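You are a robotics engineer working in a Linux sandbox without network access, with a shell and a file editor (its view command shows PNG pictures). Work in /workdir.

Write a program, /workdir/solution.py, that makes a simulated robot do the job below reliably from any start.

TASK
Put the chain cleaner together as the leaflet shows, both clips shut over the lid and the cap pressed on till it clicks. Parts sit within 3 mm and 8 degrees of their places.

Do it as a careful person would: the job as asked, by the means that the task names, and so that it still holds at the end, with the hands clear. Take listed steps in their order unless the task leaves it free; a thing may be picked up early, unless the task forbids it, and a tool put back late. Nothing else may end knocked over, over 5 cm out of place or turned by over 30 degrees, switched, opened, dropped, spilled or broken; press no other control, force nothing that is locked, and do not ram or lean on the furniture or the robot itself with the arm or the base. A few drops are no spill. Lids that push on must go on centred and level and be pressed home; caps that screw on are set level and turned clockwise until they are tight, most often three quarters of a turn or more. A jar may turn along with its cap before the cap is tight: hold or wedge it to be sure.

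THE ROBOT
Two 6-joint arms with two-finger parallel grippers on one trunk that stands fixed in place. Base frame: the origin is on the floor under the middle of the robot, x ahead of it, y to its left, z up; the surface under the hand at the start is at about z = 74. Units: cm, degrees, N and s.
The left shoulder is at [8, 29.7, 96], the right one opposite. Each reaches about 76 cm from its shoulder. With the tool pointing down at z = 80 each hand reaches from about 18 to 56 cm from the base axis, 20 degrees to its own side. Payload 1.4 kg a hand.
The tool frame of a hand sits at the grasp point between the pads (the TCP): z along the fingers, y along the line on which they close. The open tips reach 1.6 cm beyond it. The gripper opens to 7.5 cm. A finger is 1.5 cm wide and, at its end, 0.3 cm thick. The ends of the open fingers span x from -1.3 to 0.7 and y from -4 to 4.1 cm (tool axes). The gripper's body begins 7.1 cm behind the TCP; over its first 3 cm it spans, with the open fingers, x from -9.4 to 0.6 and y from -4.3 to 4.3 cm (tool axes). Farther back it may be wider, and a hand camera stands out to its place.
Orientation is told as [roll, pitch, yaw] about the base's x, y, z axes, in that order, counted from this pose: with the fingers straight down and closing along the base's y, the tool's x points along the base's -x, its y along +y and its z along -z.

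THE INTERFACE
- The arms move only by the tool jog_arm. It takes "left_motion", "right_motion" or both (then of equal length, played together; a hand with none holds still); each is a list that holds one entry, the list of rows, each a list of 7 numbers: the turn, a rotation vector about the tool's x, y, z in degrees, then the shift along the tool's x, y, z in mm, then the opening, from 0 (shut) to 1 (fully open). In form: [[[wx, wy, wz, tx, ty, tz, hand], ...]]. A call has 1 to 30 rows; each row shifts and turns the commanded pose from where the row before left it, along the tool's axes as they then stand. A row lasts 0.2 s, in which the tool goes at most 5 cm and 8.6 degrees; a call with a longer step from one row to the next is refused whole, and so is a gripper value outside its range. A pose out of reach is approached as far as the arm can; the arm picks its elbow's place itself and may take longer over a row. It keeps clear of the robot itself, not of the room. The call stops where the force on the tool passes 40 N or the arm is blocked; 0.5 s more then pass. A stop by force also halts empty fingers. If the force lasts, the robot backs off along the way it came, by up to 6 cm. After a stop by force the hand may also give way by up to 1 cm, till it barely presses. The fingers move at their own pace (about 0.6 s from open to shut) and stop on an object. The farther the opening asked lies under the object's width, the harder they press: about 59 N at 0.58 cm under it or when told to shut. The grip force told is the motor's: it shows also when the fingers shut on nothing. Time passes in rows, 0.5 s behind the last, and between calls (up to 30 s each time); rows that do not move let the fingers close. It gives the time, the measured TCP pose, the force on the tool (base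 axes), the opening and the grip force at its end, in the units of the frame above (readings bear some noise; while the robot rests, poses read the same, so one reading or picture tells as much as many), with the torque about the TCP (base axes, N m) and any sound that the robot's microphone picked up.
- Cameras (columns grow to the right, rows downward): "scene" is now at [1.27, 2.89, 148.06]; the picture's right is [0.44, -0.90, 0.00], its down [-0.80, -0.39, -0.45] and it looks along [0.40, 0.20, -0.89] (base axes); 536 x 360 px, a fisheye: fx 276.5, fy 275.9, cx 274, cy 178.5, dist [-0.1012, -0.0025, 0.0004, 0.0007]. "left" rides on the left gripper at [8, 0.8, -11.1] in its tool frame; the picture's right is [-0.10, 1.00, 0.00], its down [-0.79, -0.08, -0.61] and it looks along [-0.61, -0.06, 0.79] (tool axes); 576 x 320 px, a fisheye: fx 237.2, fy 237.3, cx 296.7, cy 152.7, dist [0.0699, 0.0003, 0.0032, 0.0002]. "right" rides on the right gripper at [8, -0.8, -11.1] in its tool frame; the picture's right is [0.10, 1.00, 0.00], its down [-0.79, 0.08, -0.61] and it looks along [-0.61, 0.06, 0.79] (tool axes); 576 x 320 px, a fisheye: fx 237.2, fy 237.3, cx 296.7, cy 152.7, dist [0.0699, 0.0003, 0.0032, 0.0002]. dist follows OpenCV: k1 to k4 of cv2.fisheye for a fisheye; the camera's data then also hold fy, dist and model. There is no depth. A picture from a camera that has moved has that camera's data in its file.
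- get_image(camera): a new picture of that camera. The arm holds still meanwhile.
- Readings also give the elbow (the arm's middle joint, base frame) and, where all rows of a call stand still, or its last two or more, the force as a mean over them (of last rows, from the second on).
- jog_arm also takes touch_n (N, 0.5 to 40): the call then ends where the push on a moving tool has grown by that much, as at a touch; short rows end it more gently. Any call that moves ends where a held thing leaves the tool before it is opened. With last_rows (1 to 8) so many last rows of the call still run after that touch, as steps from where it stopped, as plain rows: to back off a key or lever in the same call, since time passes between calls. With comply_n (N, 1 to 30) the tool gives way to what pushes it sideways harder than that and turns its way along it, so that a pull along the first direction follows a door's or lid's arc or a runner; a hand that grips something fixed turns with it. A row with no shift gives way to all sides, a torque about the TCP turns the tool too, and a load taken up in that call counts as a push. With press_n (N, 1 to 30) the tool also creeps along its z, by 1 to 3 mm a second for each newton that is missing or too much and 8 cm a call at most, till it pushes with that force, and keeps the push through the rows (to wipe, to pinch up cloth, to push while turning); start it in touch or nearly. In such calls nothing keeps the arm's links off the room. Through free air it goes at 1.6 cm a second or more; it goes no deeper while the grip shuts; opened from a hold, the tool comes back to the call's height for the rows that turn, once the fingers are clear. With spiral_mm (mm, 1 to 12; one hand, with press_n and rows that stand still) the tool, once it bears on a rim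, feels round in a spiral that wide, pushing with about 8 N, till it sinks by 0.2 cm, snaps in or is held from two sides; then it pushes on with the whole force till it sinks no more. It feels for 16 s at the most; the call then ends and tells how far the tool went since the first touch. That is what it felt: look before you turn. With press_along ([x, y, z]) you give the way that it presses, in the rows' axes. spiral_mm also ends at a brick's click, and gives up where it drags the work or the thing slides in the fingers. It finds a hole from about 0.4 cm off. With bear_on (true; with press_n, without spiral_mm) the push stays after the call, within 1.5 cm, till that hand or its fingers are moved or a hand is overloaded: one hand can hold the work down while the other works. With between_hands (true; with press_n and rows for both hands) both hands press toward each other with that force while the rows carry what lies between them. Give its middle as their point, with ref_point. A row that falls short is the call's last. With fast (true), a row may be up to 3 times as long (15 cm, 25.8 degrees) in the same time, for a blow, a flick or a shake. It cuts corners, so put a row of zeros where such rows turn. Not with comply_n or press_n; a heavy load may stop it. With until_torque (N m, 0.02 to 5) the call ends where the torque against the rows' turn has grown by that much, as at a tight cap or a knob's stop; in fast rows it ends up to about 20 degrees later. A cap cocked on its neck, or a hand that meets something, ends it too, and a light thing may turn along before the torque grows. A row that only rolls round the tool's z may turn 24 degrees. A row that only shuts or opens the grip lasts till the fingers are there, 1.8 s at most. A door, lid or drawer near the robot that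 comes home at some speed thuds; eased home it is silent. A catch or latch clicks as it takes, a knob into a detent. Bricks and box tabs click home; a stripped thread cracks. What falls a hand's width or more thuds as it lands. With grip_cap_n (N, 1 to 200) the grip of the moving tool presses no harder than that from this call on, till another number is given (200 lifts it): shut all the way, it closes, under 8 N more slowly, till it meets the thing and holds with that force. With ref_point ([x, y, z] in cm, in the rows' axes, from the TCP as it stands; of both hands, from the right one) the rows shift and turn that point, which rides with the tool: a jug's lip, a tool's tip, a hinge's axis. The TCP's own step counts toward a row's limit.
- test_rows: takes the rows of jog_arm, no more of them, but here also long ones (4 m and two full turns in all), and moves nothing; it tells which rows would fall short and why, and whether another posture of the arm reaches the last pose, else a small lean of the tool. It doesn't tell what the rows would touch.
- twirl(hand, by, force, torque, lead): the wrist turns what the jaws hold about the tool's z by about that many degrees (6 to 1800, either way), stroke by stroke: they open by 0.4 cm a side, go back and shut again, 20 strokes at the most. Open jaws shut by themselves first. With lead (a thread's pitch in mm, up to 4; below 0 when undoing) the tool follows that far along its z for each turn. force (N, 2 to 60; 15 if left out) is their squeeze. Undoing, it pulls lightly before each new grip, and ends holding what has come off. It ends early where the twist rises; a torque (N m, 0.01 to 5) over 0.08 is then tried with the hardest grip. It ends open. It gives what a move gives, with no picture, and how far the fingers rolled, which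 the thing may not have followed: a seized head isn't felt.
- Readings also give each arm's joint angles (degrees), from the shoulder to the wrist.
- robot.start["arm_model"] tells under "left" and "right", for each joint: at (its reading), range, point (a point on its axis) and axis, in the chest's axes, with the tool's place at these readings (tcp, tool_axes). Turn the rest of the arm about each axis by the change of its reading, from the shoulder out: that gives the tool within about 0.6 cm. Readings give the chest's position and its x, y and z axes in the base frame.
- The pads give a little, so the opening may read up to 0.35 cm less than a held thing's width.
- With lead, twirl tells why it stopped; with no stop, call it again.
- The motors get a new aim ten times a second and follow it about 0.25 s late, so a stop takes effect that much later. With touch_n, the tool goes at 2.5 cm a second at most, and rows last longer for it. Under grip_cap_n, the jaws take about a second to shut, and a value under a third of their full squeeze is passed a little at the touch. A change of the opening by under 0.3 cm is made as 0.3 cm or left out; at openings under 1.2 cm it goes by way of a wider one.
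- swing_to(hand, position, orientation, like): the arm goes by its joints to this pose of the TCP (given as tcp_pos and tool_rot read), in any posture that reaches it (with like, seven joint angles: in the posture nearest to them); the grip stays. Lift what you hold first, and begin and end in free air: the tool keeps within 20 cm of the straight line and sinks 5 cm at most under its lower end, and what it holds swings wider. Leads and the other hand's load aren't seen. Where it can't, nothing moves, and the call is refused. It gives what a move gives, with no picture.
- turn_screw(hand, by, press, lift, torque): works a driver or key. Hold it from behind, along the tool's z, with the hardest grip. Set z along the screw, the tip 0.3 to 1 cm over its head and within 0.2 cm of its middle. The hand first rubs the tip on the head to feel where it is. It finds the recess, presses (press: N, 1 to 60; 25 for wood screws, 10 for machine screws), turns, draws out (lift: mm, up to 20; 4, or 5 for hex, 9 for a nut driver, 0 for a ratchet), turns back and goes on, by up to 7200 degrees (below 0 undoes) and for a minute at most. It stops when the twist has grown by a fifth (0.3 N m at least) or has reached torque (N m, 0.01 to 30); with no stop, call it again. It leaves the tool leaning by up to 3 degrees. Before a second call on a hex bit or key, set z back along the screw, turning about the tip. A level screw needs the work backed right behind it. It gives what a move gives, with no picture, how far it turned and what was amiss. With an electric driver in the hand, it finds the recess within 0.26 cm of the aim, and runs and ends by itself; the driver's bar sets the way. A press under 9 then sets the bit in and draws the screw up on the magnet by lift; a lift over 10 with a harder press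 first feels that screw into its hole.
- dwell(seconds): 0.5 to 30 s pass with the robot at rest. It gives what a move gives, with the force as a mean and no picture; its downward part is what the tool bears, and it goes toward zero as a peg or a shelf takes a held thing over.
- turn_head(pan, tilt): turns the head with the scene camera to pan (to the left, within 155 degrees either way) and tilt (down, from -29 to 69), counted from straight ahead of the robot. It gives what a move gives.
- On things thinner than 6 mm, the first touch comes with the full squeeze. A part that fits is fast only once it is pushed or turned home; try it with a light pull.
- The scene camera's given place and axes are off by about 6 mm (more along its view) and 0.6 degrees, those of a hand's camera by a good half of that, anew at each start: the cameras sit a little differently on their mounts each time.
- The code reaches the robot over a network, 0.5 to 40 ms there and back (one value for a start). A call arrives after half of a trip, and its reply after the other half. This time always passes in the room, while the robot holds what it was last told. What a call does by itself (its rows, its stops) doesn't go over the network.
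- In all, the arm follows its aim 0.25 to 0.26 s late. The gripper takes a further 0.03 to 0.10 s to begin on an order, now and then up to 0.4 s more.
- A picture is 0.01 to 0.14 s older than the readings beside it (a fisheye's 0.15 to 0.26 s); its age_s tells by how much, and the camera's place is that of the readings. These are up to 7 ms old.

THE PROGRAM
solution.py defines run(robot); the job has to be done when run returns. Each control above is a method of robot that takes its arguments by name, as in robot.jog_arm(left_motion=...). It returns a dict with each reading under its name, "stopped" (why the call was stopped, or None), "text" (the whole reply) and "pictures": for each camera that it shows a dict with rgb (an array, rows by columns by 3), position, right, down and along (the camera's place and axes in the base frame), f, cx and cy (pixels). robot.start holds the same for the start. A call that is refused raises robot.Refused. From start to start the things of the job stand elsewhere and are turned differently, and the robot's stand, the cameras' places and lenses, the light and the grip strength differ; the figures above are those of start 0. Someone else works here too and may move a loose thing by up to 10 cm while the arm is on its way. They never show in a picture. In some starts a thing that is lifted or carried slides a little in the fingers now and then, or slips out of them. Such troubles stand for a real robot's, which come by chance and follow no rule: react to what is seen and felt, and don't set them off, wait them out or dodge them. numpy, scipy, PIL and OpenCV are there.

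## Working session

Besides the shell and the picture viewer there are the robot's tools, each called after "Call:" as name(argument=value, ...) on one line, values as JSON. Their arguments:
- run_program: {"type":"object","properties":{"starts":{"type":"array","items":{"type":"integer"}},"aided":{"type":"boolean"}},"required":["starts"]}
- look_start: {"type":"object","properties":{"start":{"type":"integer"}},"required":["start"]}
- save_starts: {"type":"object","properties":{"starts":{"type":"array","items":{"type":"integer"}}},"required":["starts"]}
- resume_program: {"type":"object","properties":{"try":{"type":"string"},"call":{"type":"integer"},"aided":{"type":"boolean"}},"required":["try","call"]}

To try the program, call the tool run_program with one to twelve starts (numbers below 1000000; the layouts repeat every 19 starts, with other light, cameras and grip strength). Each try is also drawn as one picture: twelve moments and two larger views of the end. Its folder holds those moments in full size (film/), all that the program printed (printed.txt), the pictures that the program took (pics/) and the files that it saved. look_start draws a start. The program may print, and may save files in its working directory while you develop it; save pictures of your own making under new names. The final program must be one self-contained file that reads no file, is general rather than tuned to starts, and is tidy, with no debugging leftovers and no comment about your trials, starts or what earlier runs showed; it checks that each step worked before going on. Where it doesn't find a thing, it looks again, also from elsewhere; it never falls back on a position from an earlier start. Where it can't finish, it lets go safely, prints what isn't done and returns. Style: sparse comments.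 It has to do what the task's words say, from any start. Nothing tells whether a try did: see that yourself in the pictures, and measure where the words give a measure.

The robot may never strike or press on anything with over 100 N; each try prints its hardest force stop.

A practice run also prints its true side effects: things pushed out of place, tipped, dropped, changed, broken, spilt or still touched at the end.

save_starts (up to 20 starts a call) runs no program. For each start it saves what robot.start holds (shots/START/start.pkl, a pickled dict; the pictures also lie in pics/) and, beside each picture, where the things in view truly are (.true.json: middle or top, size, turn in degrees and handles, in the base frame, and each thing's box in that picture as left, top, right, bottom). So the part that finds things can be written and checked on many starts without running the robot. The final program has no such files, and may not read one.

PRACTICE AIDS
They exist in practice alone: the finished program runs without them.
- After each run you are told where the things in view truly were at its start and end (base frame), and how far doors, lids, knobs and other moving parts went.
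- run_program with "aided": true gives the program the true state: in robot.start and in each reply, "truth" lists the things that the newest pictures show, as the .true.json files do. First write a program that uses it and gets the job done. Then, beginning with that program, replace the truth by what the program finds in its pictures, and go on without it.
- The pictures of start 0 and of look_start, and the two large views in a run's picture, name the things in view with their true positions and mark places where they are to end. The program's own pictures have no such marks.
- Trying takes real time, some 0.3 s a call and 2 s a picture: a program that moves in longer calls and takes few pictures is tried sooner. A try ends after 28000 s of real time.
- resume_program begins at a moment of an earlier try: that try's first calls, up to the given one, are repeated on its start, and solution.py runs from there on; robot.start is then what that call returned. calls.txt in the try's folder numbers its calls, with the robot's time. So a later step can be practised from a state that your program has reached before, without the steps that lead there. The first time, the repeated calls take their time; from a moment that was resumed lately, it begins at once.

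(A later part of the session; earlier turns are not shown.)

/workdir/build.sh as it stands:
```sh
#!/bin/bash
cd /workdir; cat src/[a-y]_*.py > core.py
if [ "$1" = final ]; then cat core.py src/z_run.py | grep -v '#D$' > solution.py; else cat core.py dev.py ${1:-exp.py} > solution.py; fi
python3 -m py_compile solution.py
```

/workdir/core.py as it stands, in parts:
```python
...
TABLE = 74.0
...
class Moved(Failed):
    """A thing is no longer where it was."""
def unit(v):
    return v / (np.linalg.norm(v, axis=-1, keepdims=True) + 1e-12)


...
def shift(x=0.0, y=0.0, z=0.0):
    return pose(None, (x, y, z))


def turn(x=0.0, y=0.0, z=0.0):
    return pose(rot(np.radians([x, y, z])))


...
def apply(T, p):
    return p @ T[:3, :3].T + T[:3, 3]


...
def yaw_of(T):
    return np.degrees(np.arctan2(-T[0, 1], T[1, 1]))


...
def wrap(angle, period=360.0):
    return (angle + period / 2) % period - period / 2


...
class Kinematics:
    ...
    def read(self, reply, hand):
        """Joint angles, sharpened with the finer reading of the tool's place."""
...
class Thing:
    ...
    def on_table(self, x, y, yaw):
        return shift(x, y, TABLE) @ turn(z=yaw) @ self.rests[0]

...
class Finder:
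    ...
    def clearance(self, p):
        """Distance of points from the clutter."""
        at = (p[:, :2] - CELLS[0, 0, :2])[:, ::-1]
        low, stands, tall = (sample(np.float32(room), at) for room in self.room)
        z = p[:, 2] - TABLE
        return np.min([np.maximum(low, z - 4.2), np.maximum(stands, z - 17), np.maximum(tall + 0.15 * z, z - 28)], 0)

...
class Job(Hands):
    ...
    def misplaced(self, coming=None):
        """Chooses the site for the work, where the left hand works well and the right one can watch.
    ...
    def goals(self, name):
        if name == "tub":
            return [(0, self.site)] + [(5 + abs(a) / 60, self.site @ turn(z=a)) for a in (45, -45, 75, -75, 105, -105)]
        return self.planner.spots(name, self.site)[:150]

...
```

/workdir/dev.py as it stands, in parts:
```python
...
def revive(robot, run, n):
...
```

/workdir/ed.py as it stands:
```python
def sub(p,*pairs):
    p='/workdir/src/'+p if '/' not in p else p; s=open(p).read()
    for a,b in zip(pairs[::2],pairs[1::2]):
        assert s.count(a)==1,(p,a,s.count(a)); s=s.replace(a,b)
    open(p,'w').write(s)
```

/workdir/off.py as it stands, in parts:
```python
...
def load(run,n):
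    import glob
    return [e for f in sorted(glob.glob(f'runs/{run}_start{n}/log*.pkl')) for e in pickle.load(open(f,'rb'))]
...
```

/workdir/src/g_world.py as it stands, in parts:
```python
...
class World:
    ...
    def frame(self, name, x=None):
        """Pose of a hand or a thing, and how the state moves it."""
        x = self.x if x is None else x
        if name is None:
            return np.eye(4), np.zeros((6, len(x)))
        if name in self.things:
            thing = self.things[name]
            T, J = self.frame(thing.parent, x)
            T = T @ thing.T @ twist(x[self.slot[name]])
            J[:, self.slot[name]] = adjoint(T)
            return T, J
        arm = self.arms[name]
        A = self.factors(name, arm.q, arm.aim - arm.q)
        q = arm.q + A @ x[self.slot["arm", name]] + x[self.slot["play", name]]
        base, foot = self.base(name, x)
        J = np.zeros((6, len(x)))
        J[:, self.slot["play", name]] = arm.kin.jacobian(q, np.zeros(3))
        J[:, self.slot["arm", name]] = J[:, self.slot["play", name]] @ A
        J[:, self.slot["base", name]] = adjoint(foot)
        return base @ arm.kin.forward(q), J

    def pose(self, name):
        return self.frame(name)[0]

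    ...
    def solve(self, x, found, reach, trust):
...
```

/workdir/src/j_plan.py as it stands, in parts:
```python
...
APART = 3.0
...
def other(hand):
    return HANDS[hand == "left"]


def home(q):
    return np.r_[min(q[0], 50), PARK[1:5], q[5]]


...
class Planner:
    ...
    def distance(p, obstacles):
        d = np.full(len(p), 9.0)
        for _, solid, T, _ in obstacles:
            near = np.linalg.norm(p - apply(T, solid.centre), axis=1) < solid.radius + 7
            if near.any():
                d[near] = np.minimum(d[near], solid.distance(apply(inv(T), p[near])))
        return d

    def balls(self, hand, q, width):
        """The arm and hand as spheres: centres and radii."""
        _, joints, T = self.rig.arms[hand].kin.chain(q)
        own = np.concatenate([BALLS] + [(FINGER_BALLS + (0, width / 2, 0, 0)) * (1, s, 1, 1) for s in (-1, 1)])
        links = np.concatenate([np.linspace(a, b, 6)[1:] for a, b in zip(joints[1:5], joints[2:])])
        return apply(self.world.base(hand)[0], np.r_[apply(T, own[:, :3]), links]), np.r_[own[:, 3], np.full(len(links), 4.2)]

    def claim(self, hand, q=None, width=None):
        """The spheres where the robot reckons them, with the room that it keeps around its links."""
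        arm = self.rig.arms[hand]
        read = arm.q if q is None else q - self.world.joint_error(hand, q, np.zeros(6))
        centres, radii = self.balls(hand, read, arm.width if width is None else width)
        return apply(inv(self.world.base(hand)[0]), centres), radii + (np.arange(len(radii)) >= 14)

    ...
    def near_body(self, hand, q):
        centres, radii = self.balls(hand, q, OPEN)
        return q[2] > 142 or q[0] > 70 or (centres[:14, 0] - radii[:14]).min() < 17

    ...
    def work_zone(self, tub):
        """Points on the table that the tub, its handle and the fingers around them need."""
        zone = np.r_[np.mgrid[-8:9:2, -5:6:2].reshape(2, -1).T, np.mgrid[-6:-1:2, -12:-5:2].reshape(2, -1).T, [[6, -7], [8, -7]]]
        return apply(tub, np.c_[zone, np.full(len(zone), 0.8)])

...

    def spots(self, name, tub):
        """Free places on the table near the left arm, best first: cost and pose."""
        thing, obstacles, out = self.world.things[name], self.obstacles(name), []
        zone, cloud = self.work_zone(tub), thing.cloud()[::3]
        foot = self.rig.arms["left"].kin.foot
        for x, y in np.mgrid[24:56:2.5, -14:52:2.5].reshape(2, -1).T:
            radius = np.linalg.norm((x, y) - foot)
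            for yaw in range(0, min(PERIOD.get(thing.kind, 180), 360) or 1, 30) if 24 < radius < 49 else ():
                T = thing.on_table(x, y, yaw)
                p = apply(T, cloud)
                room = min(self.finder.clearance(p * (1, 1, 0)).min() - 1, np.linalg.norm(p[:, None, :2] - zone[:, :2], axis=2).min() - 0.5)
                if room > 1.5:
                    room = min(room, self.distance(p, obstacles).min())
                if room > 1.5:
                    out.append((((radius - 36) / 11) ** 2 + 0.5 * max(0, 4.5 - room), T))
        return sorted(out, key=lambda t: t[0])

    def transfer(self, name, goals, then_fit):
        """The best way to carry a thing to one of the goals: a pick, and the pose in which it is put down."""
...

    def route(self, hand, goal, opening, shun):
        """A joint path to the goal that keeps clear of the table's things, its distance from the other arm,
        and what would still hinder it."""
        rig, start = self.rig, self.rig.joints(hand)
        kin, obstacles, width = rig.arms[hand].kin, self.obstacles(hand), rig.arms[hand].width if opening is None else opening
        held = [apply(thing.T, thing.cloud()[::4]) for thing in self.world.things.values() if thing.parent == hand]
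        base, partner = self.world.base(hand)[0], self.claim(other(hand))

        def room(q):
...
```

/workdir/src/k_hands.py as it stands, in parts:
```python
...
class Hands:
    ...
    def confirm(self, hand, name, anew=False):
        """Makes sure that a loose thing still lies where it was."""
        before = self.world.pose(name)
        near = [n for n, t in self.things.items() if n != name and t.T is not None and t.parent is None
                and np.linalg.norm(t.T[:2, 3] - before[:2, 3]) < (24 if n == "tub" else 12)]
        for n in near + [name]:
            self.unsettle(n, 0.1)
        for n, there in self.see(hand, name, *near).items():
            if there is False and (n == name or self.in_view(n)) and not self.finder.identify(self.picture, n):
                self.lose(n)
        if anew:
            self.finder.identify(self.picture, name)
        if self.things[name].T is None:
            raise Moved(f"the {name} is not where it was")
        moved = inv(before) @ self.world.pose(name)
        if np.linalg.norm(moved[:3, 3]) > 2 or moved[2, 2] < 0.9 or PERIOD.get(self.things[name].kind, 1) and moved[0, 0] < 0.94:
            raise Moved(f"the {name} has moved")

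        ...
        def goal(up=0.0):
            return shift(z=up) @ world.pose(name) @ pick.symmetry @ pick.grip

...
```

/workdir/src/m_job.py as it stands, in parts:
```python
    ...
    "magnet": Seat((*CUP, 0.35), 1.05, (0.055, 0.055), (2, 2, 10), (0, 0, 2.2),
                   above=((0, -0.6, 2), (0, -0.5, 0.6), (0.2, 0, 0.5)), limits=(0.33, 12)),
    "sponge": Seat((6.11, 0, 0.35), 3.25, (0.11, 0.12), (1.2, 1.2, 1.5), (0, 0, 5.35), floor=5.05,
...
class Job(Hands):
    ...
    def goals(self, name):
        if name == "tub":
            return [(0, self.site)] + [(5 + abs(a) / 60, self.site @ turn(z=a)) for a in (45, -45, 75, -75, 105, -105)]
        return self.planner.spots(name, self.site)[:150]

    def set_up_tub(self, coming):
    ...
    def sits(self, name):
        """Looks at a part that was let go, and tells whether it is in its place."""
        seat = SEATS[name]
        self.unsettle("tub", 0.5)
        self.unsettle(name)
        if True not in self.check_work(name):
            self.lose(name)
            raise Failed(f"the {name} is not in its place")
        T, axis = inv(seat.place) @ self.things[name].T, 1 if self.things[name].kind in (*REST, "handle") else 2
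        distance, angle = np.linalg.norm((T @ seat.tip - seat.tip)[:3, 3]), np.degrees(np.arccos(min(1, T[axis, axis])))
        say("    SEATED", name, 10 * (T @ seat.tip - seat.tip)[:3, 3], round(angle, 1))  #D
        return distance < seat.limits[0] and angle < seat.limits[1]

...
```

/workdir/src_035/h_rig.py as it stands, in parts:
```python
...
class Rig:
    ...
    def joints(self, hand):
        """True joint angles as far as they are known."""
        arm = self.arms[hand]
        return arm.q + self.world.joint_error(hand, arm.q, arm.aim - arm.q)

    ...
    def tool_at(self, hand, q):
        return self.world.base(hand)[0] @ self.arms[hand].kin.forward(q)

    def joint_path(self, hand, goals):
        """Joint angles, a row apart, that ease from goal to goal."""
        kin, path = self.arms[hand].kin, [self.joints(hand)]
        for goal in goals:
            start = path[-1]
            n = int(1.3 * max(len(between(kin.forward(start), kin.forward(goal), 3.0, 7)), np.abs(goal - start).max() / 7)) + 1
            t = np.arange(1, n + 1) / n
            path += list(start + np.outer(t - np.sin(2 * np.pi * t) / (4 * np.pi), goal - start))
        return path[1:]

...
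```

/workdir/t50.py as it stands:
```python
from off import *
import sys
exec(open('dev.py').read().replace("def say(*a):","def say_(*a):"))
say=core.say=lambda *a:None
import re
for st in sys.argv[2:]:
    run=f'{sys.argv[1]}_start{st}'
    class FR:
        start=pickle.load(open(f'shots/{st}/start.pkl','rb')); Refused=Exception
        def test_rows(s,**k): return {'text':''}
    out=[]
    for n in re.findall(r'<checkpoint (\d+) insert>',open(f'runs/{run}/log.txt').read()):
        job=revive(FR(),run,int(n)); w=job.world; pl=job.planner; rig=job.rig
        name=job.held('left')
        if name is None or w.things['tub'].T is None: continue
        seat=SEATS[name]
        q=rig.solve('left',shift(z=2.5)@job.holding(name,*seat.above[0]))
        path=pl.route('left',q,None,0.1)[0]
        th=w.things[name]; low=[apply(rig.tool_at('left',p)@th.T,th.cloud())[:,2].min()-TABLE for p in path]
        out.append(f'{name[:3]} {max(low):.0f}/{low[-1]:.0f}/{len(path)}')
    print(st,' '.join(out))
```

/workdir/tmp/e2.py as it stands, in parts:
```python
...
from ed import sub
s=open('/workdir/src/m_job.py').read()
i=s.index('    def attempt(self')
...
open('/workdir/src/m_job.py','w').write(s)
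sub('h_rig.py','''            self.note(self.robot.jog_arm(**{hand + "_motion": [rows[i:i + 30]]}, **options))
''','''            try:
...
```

```bash
cd /workdir && export OMP_NUM_THREADS=1 OPENBLAS_NUM_THREADS=1 && cp -r src src_037 && cat > e1.py <<'EOF'
from ed import sub
sub('g_world.py', '''            thing = self.things[name]
            T, J = self.frame(thing.parent, x)
''', '''            thing = self.things[name]
            if thing.T is None:
                raise Moved(f"the {name} is not where it was")
            T, J = self.frame(thing.parent, x)
''')
sub('k_hands.py', '''        if self.things[name].T is None:
            raise Moved(f"the {name} is not where it was")
''', '')
s=open('src/j_plan.py').read()
i=s.index('    def route(self')
s=s[:i]+'''    def burden(self, hand, q, width):
        """The spheres of an arm together with the points of what it holds."""
        centres, radii = self.balls(hand, q, width)
        for thing in self.world.things.values():
            if thing.parent == hand:
                cloud = apply(self.rig.tool_at(hand, q) @ thing.T, thing.cloud()[::4])
                centres, radii = np.r_[centres, cloud], np.r_[radii, np.zeros(len(cloud))]
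        return centres, radii

    def margins(self, hand, path, ends):
        """The way gone at each point of a path, and the room that is wanted there."""
        points = [self.rig.tool_at(hand, q)[:3, 3] for q in path]
        gone = np.r_[0, np.cumsum(np.linalg.norm(np.diff(points, axis=0), axis=1))]
        return gone, np.minimum(3.0, np.minimum(ends[0] + 0.3 * gone, ends[1] + 0.3 * (gone[-1] - gone)) - 0.4)

    def low_ways(self, hand, goal, width, ends):
        """Paths that rise only where something stands, so that a load has not far to fall. The lowest comes first."""
        rig, start, obstacles, out = self.rig, self.rig.joints(hand), self.obstacles(hand), []
        first, middle, last = (rig.tool_at(hand, q) for q in (start, (start + goal) / 2, goal))
        across = unit(np.cross(last[:3, 3] - first[:3, 3], (0, 0, 1)))
        for via in (rig.solve(hand, shift(*d * across) @ middle) for d in (0, -5, 5, -10, 10)):
            if via is not None:
                path = [start] + rig.joint_path(hand, [via, goal], 0)
                gone, needed = self.margins(hand, path, ends)
                rises = [next((h for h in range(20) if self.room(centres + (0, 0, h), radii, obstacles) > least + 0.3), 20)
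                         for (centres, radii), least in zip((self.burden(hand, q, width) for q in path), needed)]
                rises = (rises - 0.8 * np.abs(gone[:, None] - gone)).max(1)
                path = [rig.solve(hand, shift(z=h) @ rig.tool_at(hand, q)) for q, h in zip(path, rises)]
                out.append(rig.joint_path(hand, [q for q in path if q is not None] + [goal], 0))
        return sorted(out, key=lambda path: sum(rig.tool_at(hand, q)[2, 3] - TABLE - 4 for q in path))

    def high_ways(self, hand, goal):
        rig, start = self.rig, self.rig.joints(hand)

        def raised(q, height):
            T = rig.tool_at(hand, q)
            up = rig.solve(hand, shift(z=max(0, TABLE + height - T[2, 3])) @ T)
            return [] if up is None or T[2, 3] > TABLE + height - 1 else [up]

        both = [home(start), home(goal)]
        return [rig.joint_path(hand, raised(start, height) + vias + raised(goal, height) + [goal])
                for height, vias in ((0, []), (12, []), (15, []), (18, []), (14, both[:1]), (14, both[1:]), (14, both), (0, both))]

    def route(self, hand, goal, opening, shun):
        """A joint path to the goal that keeps clear of the table's things, its distance from the other arm,
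        and what would still hinder it."""
        rig, obstacles, partner = self.rig, self.obstacles(hand), self.claim(other(hand))
        width = rig.arms[hand].width if opening is None else opening
        laden = any(thing.parent == hand for thing in self.world.things.values())

        def room(q):
            spheres = self.burden(hand, q, width)
            return self.room(*spheres, obstacles), min(self.apart(b, partner) for b in (spheres, self.claim(hand, q, width)))

        ends, best = (room(rig.joints(hand))[0], room(goal)[0]), (-np.inf,)
        for path in (self.low_ways(hand, goal, width, ends) if laden else []) + self.high_ways(hand, goal):
            free, apart = np.array([room(q) for q in path]).T
            worth, apart, hindrance = min(0, (free - self.margins(hand, path, ends)[1]).min() + 0.5 * laden), apart.min(), None
            if worth > best[0] and (apart < 8 or any(self.near_body(hand, q) for q in path)):
                hindrance = rig.hindrance(hand, path, width)
                worth, apart = worth - 50 * (hindrance not in (None, "arm")), min(apart, -8) if hindrance == "arm" else apart
            worth += shun * min(0, apart - APART)
            if worth > best[0]:
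                best = worth, path, apart, hindrance
            if worth == 0:
                break
        say("      route", hand, round(best[0], 1), len(best[1]), round(best[2], 1)) if best[0] < 0 else 0  #D
        return best[1:]
'''
open('src/j_plan.py','w').write(s)
sub('h_rig.py', '''    def joint_path(self, hand, goals):
        """Joint angles, a row apart, that ease from goal to goal."""''', '''    def joint_path(self, hand, goals, ease=0.5):
        """Joint angles, a row apart, from goal to goal."""''',
't - np.sin(2 * np.pi * t) / (4 * np.pi)', 't - ease * np.sin(2 * np.pi * t) / (2 * np.pi)')
sub('j_plan.py', '''    def spots(self, name, tub):
        """Free places on the table near the left arm, best first: cost and pose."""
        thing, obstacles, out = self.world.things[name], self.obstacles(name), []
        zone, cloud = self.work_zone(tub), thing.cloud()[::3]
        foot = self.rig.arms["left"].kin.foot
''', '''    def spots(self, name, site):
        """Free places on the table near the left arm, best first: cost and pose.
        They lie off the site for the work, and for the tub on the way to it."""
        thing, obstacles, out = self.world.things[name], self.obstacles(name), []
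        zone, cloud = self.work_zone(site), thing.cloud()[::3]
        foot = self.rig.arms["left"].kin.foot
''', '''                room = min(self.finder.clearance(p * (1, 1, 0)).min() - 1, np.linalg.norm(p[:, None, :2] - zone[:, :2], axis=2).min() - 0.5)
                if room > 1.5:
                    room = min(room, self.distance(p, obstacles).min())
                if room > 1.5:
                    out.append((((radius - 36) / 11) ** 2 + 0.5 * max(0, 4.5 - room), T))
''', '''                room, cost = self.finder.clearance(p * (1, 1, 0)).min() - 1, ((radius - 36) / 11) ** 2
                if name == "tub":
                    cost += 4.5 + abs(wrap(yaw - yaw_of(site))) / 60 + np.linalg.norm((x, y) - site[:2, 3]) / 15
                else:
                    room = min(room, np.linalg.norm(p[:, None, :2] - zone[:, :2], axis=2).min() - 0.5)
                if room > 1.5:
                    room = min(room, self.distance(p, obstacles).min())
                if room > 1.5:
                    out.append((cost + 0.5 * max(0, 4.5 - room), T))
''')
sub('m_job.py', '''        if name == "tub":
            return [(0, self.site)] + [(5 + abs(a) / 60, self.site @ turn(z=a)) for a in (45, -45, 75, -75, 105, -105)]
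        return self.planner.spots(name, self.site)[:150]
''', '''        return [(0, self.site)] * (name == "tub") + self.planner.spots(name, self.site)[:150]
''', 'limits=(0.33, 12)', 'limits=(0.5, 14)',
'''        distance, angle = np.linalg.norm((T @ seat.tip - seat.tip)[:3, 3]), np.degrees(np.arccos(min(1, T[axis, axis])))
''', '''        distance = np.linalg.norm(np.maximum((T @ seat.tip - seat.tip)[:3, 3], (-np.inf, -np.inf, -0.1)))
        angle = np.degrees(np.arccos(min(1, T[axis, axis])))
''')
EOF
python3 e1.py && ./build.sh && time python3 t50.py 037 20 23 24 27 29 36 37; sed -n 135,200p src/g_world.py; cat src/b_shapes.py | sed -n 25,77p
```

```text
20 mag 6/6/24 spo 9/8/28 bru 9/6/32 pad 10/6/29 bru 9/6/17 han 10/7/36 lid 10/9/38 cap 12/11/28
23 mag 9/6/60 spo 9/8/28 bru 9/6/28 pad 10/6/22 bru 9/6/36 han 10/7/60 lid 10/9/28 cap 12/11/28
24 mag 7/6/36 spo 9/8/28 bru 9/6/30 pad 9/6/30 bru 9/6/40 han 9/7/34 lid 10/9/52 cap 12/11/24
27 mag 8/6/32 spo 9/8/37 bru 9/6/44 pad 10/6/36 bru 9/6/34 han 10/7/96 lid 10/9/28 cap 12/11/28
29 mag 8/6/72 mag 9/6/36 spo 9/8/40 bru 8/6/48 pad 9/6/21 bru 9/6/17 han 10/7/73 lid 10/9/28 cap 12/11/24
36 mag 8/6/72 spo 9/8/20 bru 9/6/34 pad 9/6/30 bru 9/6/48 han 10/7/48 lid 10/9/28 cap 12/11/32
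37 mag 6/6/72 spo 9/8/28 bru 9/6/44 pad 10/6/34 bru 9/6/32 han 10/7/36
        return picture

    def fade(self, key, keep, sigma):
        s = self.slot[key]
        self.x[s] *= keep
        self.P[s] *= keep[:, None]
        self.P[:, s] *= keep
        self.P[s, s] += np.diag(sigma ** 2)

    def arm_moved(self, hand, travel, steered):
        keep = np.exp(-0.07 * np.minimum(steered, 1) - travel / 15)
        self.fade(("play", hand), keep, PLAY * np.sqrt(1 - keep ** 2))

    def loosen(self, name, sigma, axes=np.eye(4)):
        A = adjoint(axes) * sigma
        self.P[self.slot[name], self.slot[name]] += A @ A.T

    def put(self, name, parent, T, sigma):
        self.things[name].parent, self.things[name].T = parent, T
        self.fade(name, np.zeros(6), sigma)

    def hand_over(self, name, parent, symmetry=np.eye(4)):
        """Lets a thing ride with another parent, from where it is now."""
        (T, J), (B, JB) = self.frame(name), self.frame(parent)
        T = T @ symmetry
        F = np.eye(len(self.x))
        F[self.slot[name]] = adjoint(inv(T)) @ (J - JB)
        self.P = F @ self.P @ F.T
        self.things[name].parent, self.things[name].T = parent, inv(B) @ T

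    def bodies(self, x=None):
        """Every solid whose place is known: owner, solid, pose and Jacobian."""
        out = []
        for name, thing in self.things.items():
            if self.known(name):
                T, J = self.frame(name, x)
                out += [(name, solid, T @ local, J) for solid, local in thing.solids]
        for hand, arm in self.arms.items():
            T, J = self.frame(hand, x)
            out += [(hand, MODELS[part][0], T @ shift(y=side * arm.width / 2), J)
                    for part, side in (("finger+", 1), ("finger-", -1), ("palm", 0))]
        return out

    @staticmethod
    def visible(picture, camera, bodies, k, creases=True):
        """Edge points of body k in view: place, outward direction, whether against another colour."""
        _, solid, T, _ = bodies[k]
        eye = camera[:3, 3]
        p, out, outline = solid.edges(apply(inv(T), eye), creases and solid.colour in ("blue", "grey"))
        spacing = 0.17 * picture.focal[0] / np.linalg.norm(apply(T, solid.centre) - eye)
        keep = picture.shows(picture.project(apply(inv(camera) @ T, p)))
        keep &= np.arange(len(p)) % max(1, int(2 / spacing)) == 0
        p, out, outline = p[keep], out[keep], outline[keep]
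        gap = 0.17 * 2 / spacing
        rays = np.concatenate([apply(T, p + d * out) - eye for d in (0, gap, -gap)])
        hidden, same = np.zeros(len(p), bool), np.zeros(len(p), bool)
        for j, (_, other, B, _) in enumerate(bodies):
            t = other.hit(apply(inv(B), eye), rays @ B[:3, :3]).reshape(3, -1)
            hidden |= (t[0] < 1) | (t[1] < 0.98) | ((t[2] < 0.98) & (j != k))
            if other.colour == solid.colour or other.colour in SHINY and solid.colour in SHINY:
                same |= np.isfinite(t[1])
        hidden |= same & (solid.colour not in ("blue", "grey", "yellow") or not creases)
        return p[~hidden], out[~hidden], (outline & ~same)[~hidden]

    @staticmethod
    def image_of(picture, T, p, out):
        self.colour, self.corners = colour, np.concatenate(pieces)
        planes, edges = [], []
        for v in pieces:
            hull = ConvexHull(v)
            eq = hull.equations
            face = (np.abs(eq[:, None] - eq[None]).max(2) < 1e-5).argmax(1)
            planes.append(eq[np.unique(face)])
            for i, k in np.ndindex(hull.neighbors.shape):
                j = hull.neighbors[i, k]
                if i < j and face[i] != face[j]:
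                    a, b = v[np.delete(hull.simplices[i], k)]
                    n = max(1, round(np.linalg.norm(b - a) / step))
                    along = a + (np.arange(n)[:, None] + 0.5) / n * (b - a)
                    edges.append(np.c_[along, np.tile(np.r_[unit(b - a), eq[i, :3], eq[j, :3]], (n, 1))])
        self.planes = np.concatenate(planes)
        self.starts = np.cumsum([0] + [len(p) for p in planes[:-1]])
        self.centre = (self.corners.min(0) + self.corners.max(0)) / 2
        self.radius = np.linalg.norm(self.corners - self.centre, axis=1).max()
        edges = np.concatenate(edges)
        mix = np.linspace(0, 1, 7)[:, None, None, None]
        cloud = np.concatenate([self.corners, edges[:, :3]] + [(mix * v + (1 - mix) * v[:, None]).reshape(-1, 3) for v in pieces])
        self.cloud = cloud[np.unique(np.rint(cloud / (0.3 + 0.05 * self.radius)), axis=0, return_index=True)[1]]
        p, _, n1, n2 = np.split(edges, 4, 1)
        real = np.ones(len(p), bool) if keep is None else keep(p)
        for a, b in ((n1, n2), (n2, n1)):
            real &= self.distance(p + 0.01 * unit(b - a * (a * b).sum(1, keepdims=True)) - 0.002 * a) > 0
        self.points, self.tangents, self.n1, self.n2 = np.split(edges[real], 4, 1)

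    def distance(self, p):
        return np.maximum.reduceat(p @ self.planes[:, :3].T + self.planes[:, 3], self.starts, 1).min(1)

    def hit(self, eye, rays):
        """How far along each ray the solid begins, in lengths of that ray."""
        out = np.full(len(rays), np.inf)
        near = np.linalg.norm(np.cross(unit(rays), self.centre - eye), axis=1) < self.radius
        if near.any():
            slope = rays[near] @ self.planes[:, :3].T + 1e-12
            t = -(self.planes[:, :3] @ eye + self.planes[:, 3]) / slope
            enter = np.maximum.reduceat(np.where(slope < 0, t, 0), self.starts, 1)
            leave = np.minimum.reduceat(np.where(slope > 0, t, 1e9), self.starts, 1)
            out[near] = np.where(enter < leave, enter, np.inf).min(1)
        return out

    def edges(self, eye, creases=True):
        """Edge points that face the eye: place, outward direction, and whether on an outline."""
        view = self.points - eye
        a, b = (view * self.n1).sum(1), (view * self.n2).sum(1)
        outline = a * b < 0
        k = outline | (creases & (a < 0) & ((self.n1 * self.n2).sum(1) < 0.8))
        out = unit(np.cross(view[k], self.tangents[k]))
        out *= np.where((out * (self.n1 + self.n2)[k]).sum(1) < 0, -1, 1)[:, None]
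        lift = np.where(outline[k, None], out, (self.n1 + self.n2)[k])
        return self.points[k] + 0.004 * lift, out, outline[k]
real	1m28.371s
user	1m27.919s
sys	0m0.368s
```

```bash
cd /workdir && export OMP_NUM_THREADS=1 OPENBLAS_NUM_THREADS=1 && cat > e1.py <<'EOF'
from ed import sub
sub('j_plan.py', '''                path = [rig.solve(hand, shift(z=h) @ rig.tool_at(hand, q)) for q, h in zip(path, rises)]
                out.append(rig.joint_path(hand, [q for q in path if q is not None] + [goal], 0))
''', '''                path = [rig.solve(hand, shift(z=h) @ rig.tool_at(hand, q)) for q, h in zip(path, rises)]
                if all(q is not None for q in path):
                    out.append(rig.joint_path(hand, path[:1]) + path[1:-1] + list(np.linspace(path[-1], goal, int(rises[-1] / 2) + 2)))
''')
EOF
python3 e1.py && ./build.sh && time python3 t50.py 037 20 27 36 && cat > t51.py <<'EOF'
from off import *
import sys,re
exec(open('dev.py').read().replace("def say(*a):","def say_(*a):"))
say=core.say=lambda *a:None
for st in sys.argv[2:]:
    run=f'{sys.argv[1]}_start{st}'
    class FR:
        start=pickle.load(open(f'shots/{st}/start.pkl','rb')); Refused=Exception
        def test_rows(s,**k): return {'text':''}
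    txt=open(f'runs/{run}/log.txt').read()
    n=re.findall(r"STEP fit \('magnet',\) 0\n  <checkpoint (\d+) >",txt)[0]
    job=revive(FR(),run,int(n)); w=job.world; pl=job.planner; job.need=lambda n:None
    out=[]; t0=time.time()
    for _ in range(8):
        names=job.misplaced('magnet')
        if not names: break
        c,pick,goal=pl.transfer(names[0],job.goals(names[0]),names[0]!='tub')
        if pick is None: out.append(names[0]+' NONE'); break
        out.append(f'{names[0]} {pick.hand[0]} {c:.1f} ({goal[0,3]:.0f},{goal[1,3]:.0f},{yaw_of(goal):.0f})')
        w.things[names[0]].T=w.things[names[0]].on_table(*goal[:2,3],yaw_of(goal))
    print(st,round(time.time()-t0),'; '.join(out),'| was',len(re.findall('move tub',txt)))
EOF
python3 t51.py 037 20 23 24 26 27 28 29 33 34 35 36 37
```

```text
20 mag 6/6/13 spo 9/8/15 bru 9/6/17 pad 10/6/16 bru 9/6/10 han 10/7/19 lid 10/9/20 cap 12/11/15
27 mag 8/6/17 spo 9/8/19 bru 9/6/23 pad 10/6/18 bru 9/6/18 han 10/7/49 lid 10/9/15 cap 12/11/15
36 mag 8/6/37 spo 9/8/11 bru 9/6/18 pad 9/6/16 bru 9/6/25 han 10/7/25 lid 10/9/15 cap 12/11/17
20 2 tub l 0.1 (36,19,-20) | was 1
23 7 magnet l 0.1 (36,48,120); tub l 0.9 (38,23,-12) | was 1
24 8 brush 1 l 0.1 (29,4,-30); tub l 7.4 (36,26,-90); tub l 0.3 (36,26,-8) | was 2
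26 6 brush 2 l 1.2 (34,8,-0); tub l 8.7 (34,21,-90); tub l 0.2 (39,25,-8) | was 1
27 5 sponge l 0.1 (36,51,60); tub l 0.1 (36,19,-20) | was 1
28 3 tub l 0.1 (37,11,-32) | was 1
29 6 paddle l 0.2 (34,4,-60); tub l 7.1 (32,16,60); tub l 0.3 (36,19,-20) | was 2
33 4 tub l 6.5 (42,24,60); tub l 0.2 (40,25,-8) | was 2
34 2 tub l 0.2 (36,19,-20) | was 1
35 2 tub l 0.2 (37,11,-32) | was 1
36 4 brush 1 l 0.0 (34,51,30); tub l 0.0 (36,19,-20) | was 1
37 5 tub l 6.2 (36,18,-90); tub l 0.2 (36,19,-20) | was 2
real	0m35.963s
user	0m35.669s
sys	0m0.264s
```

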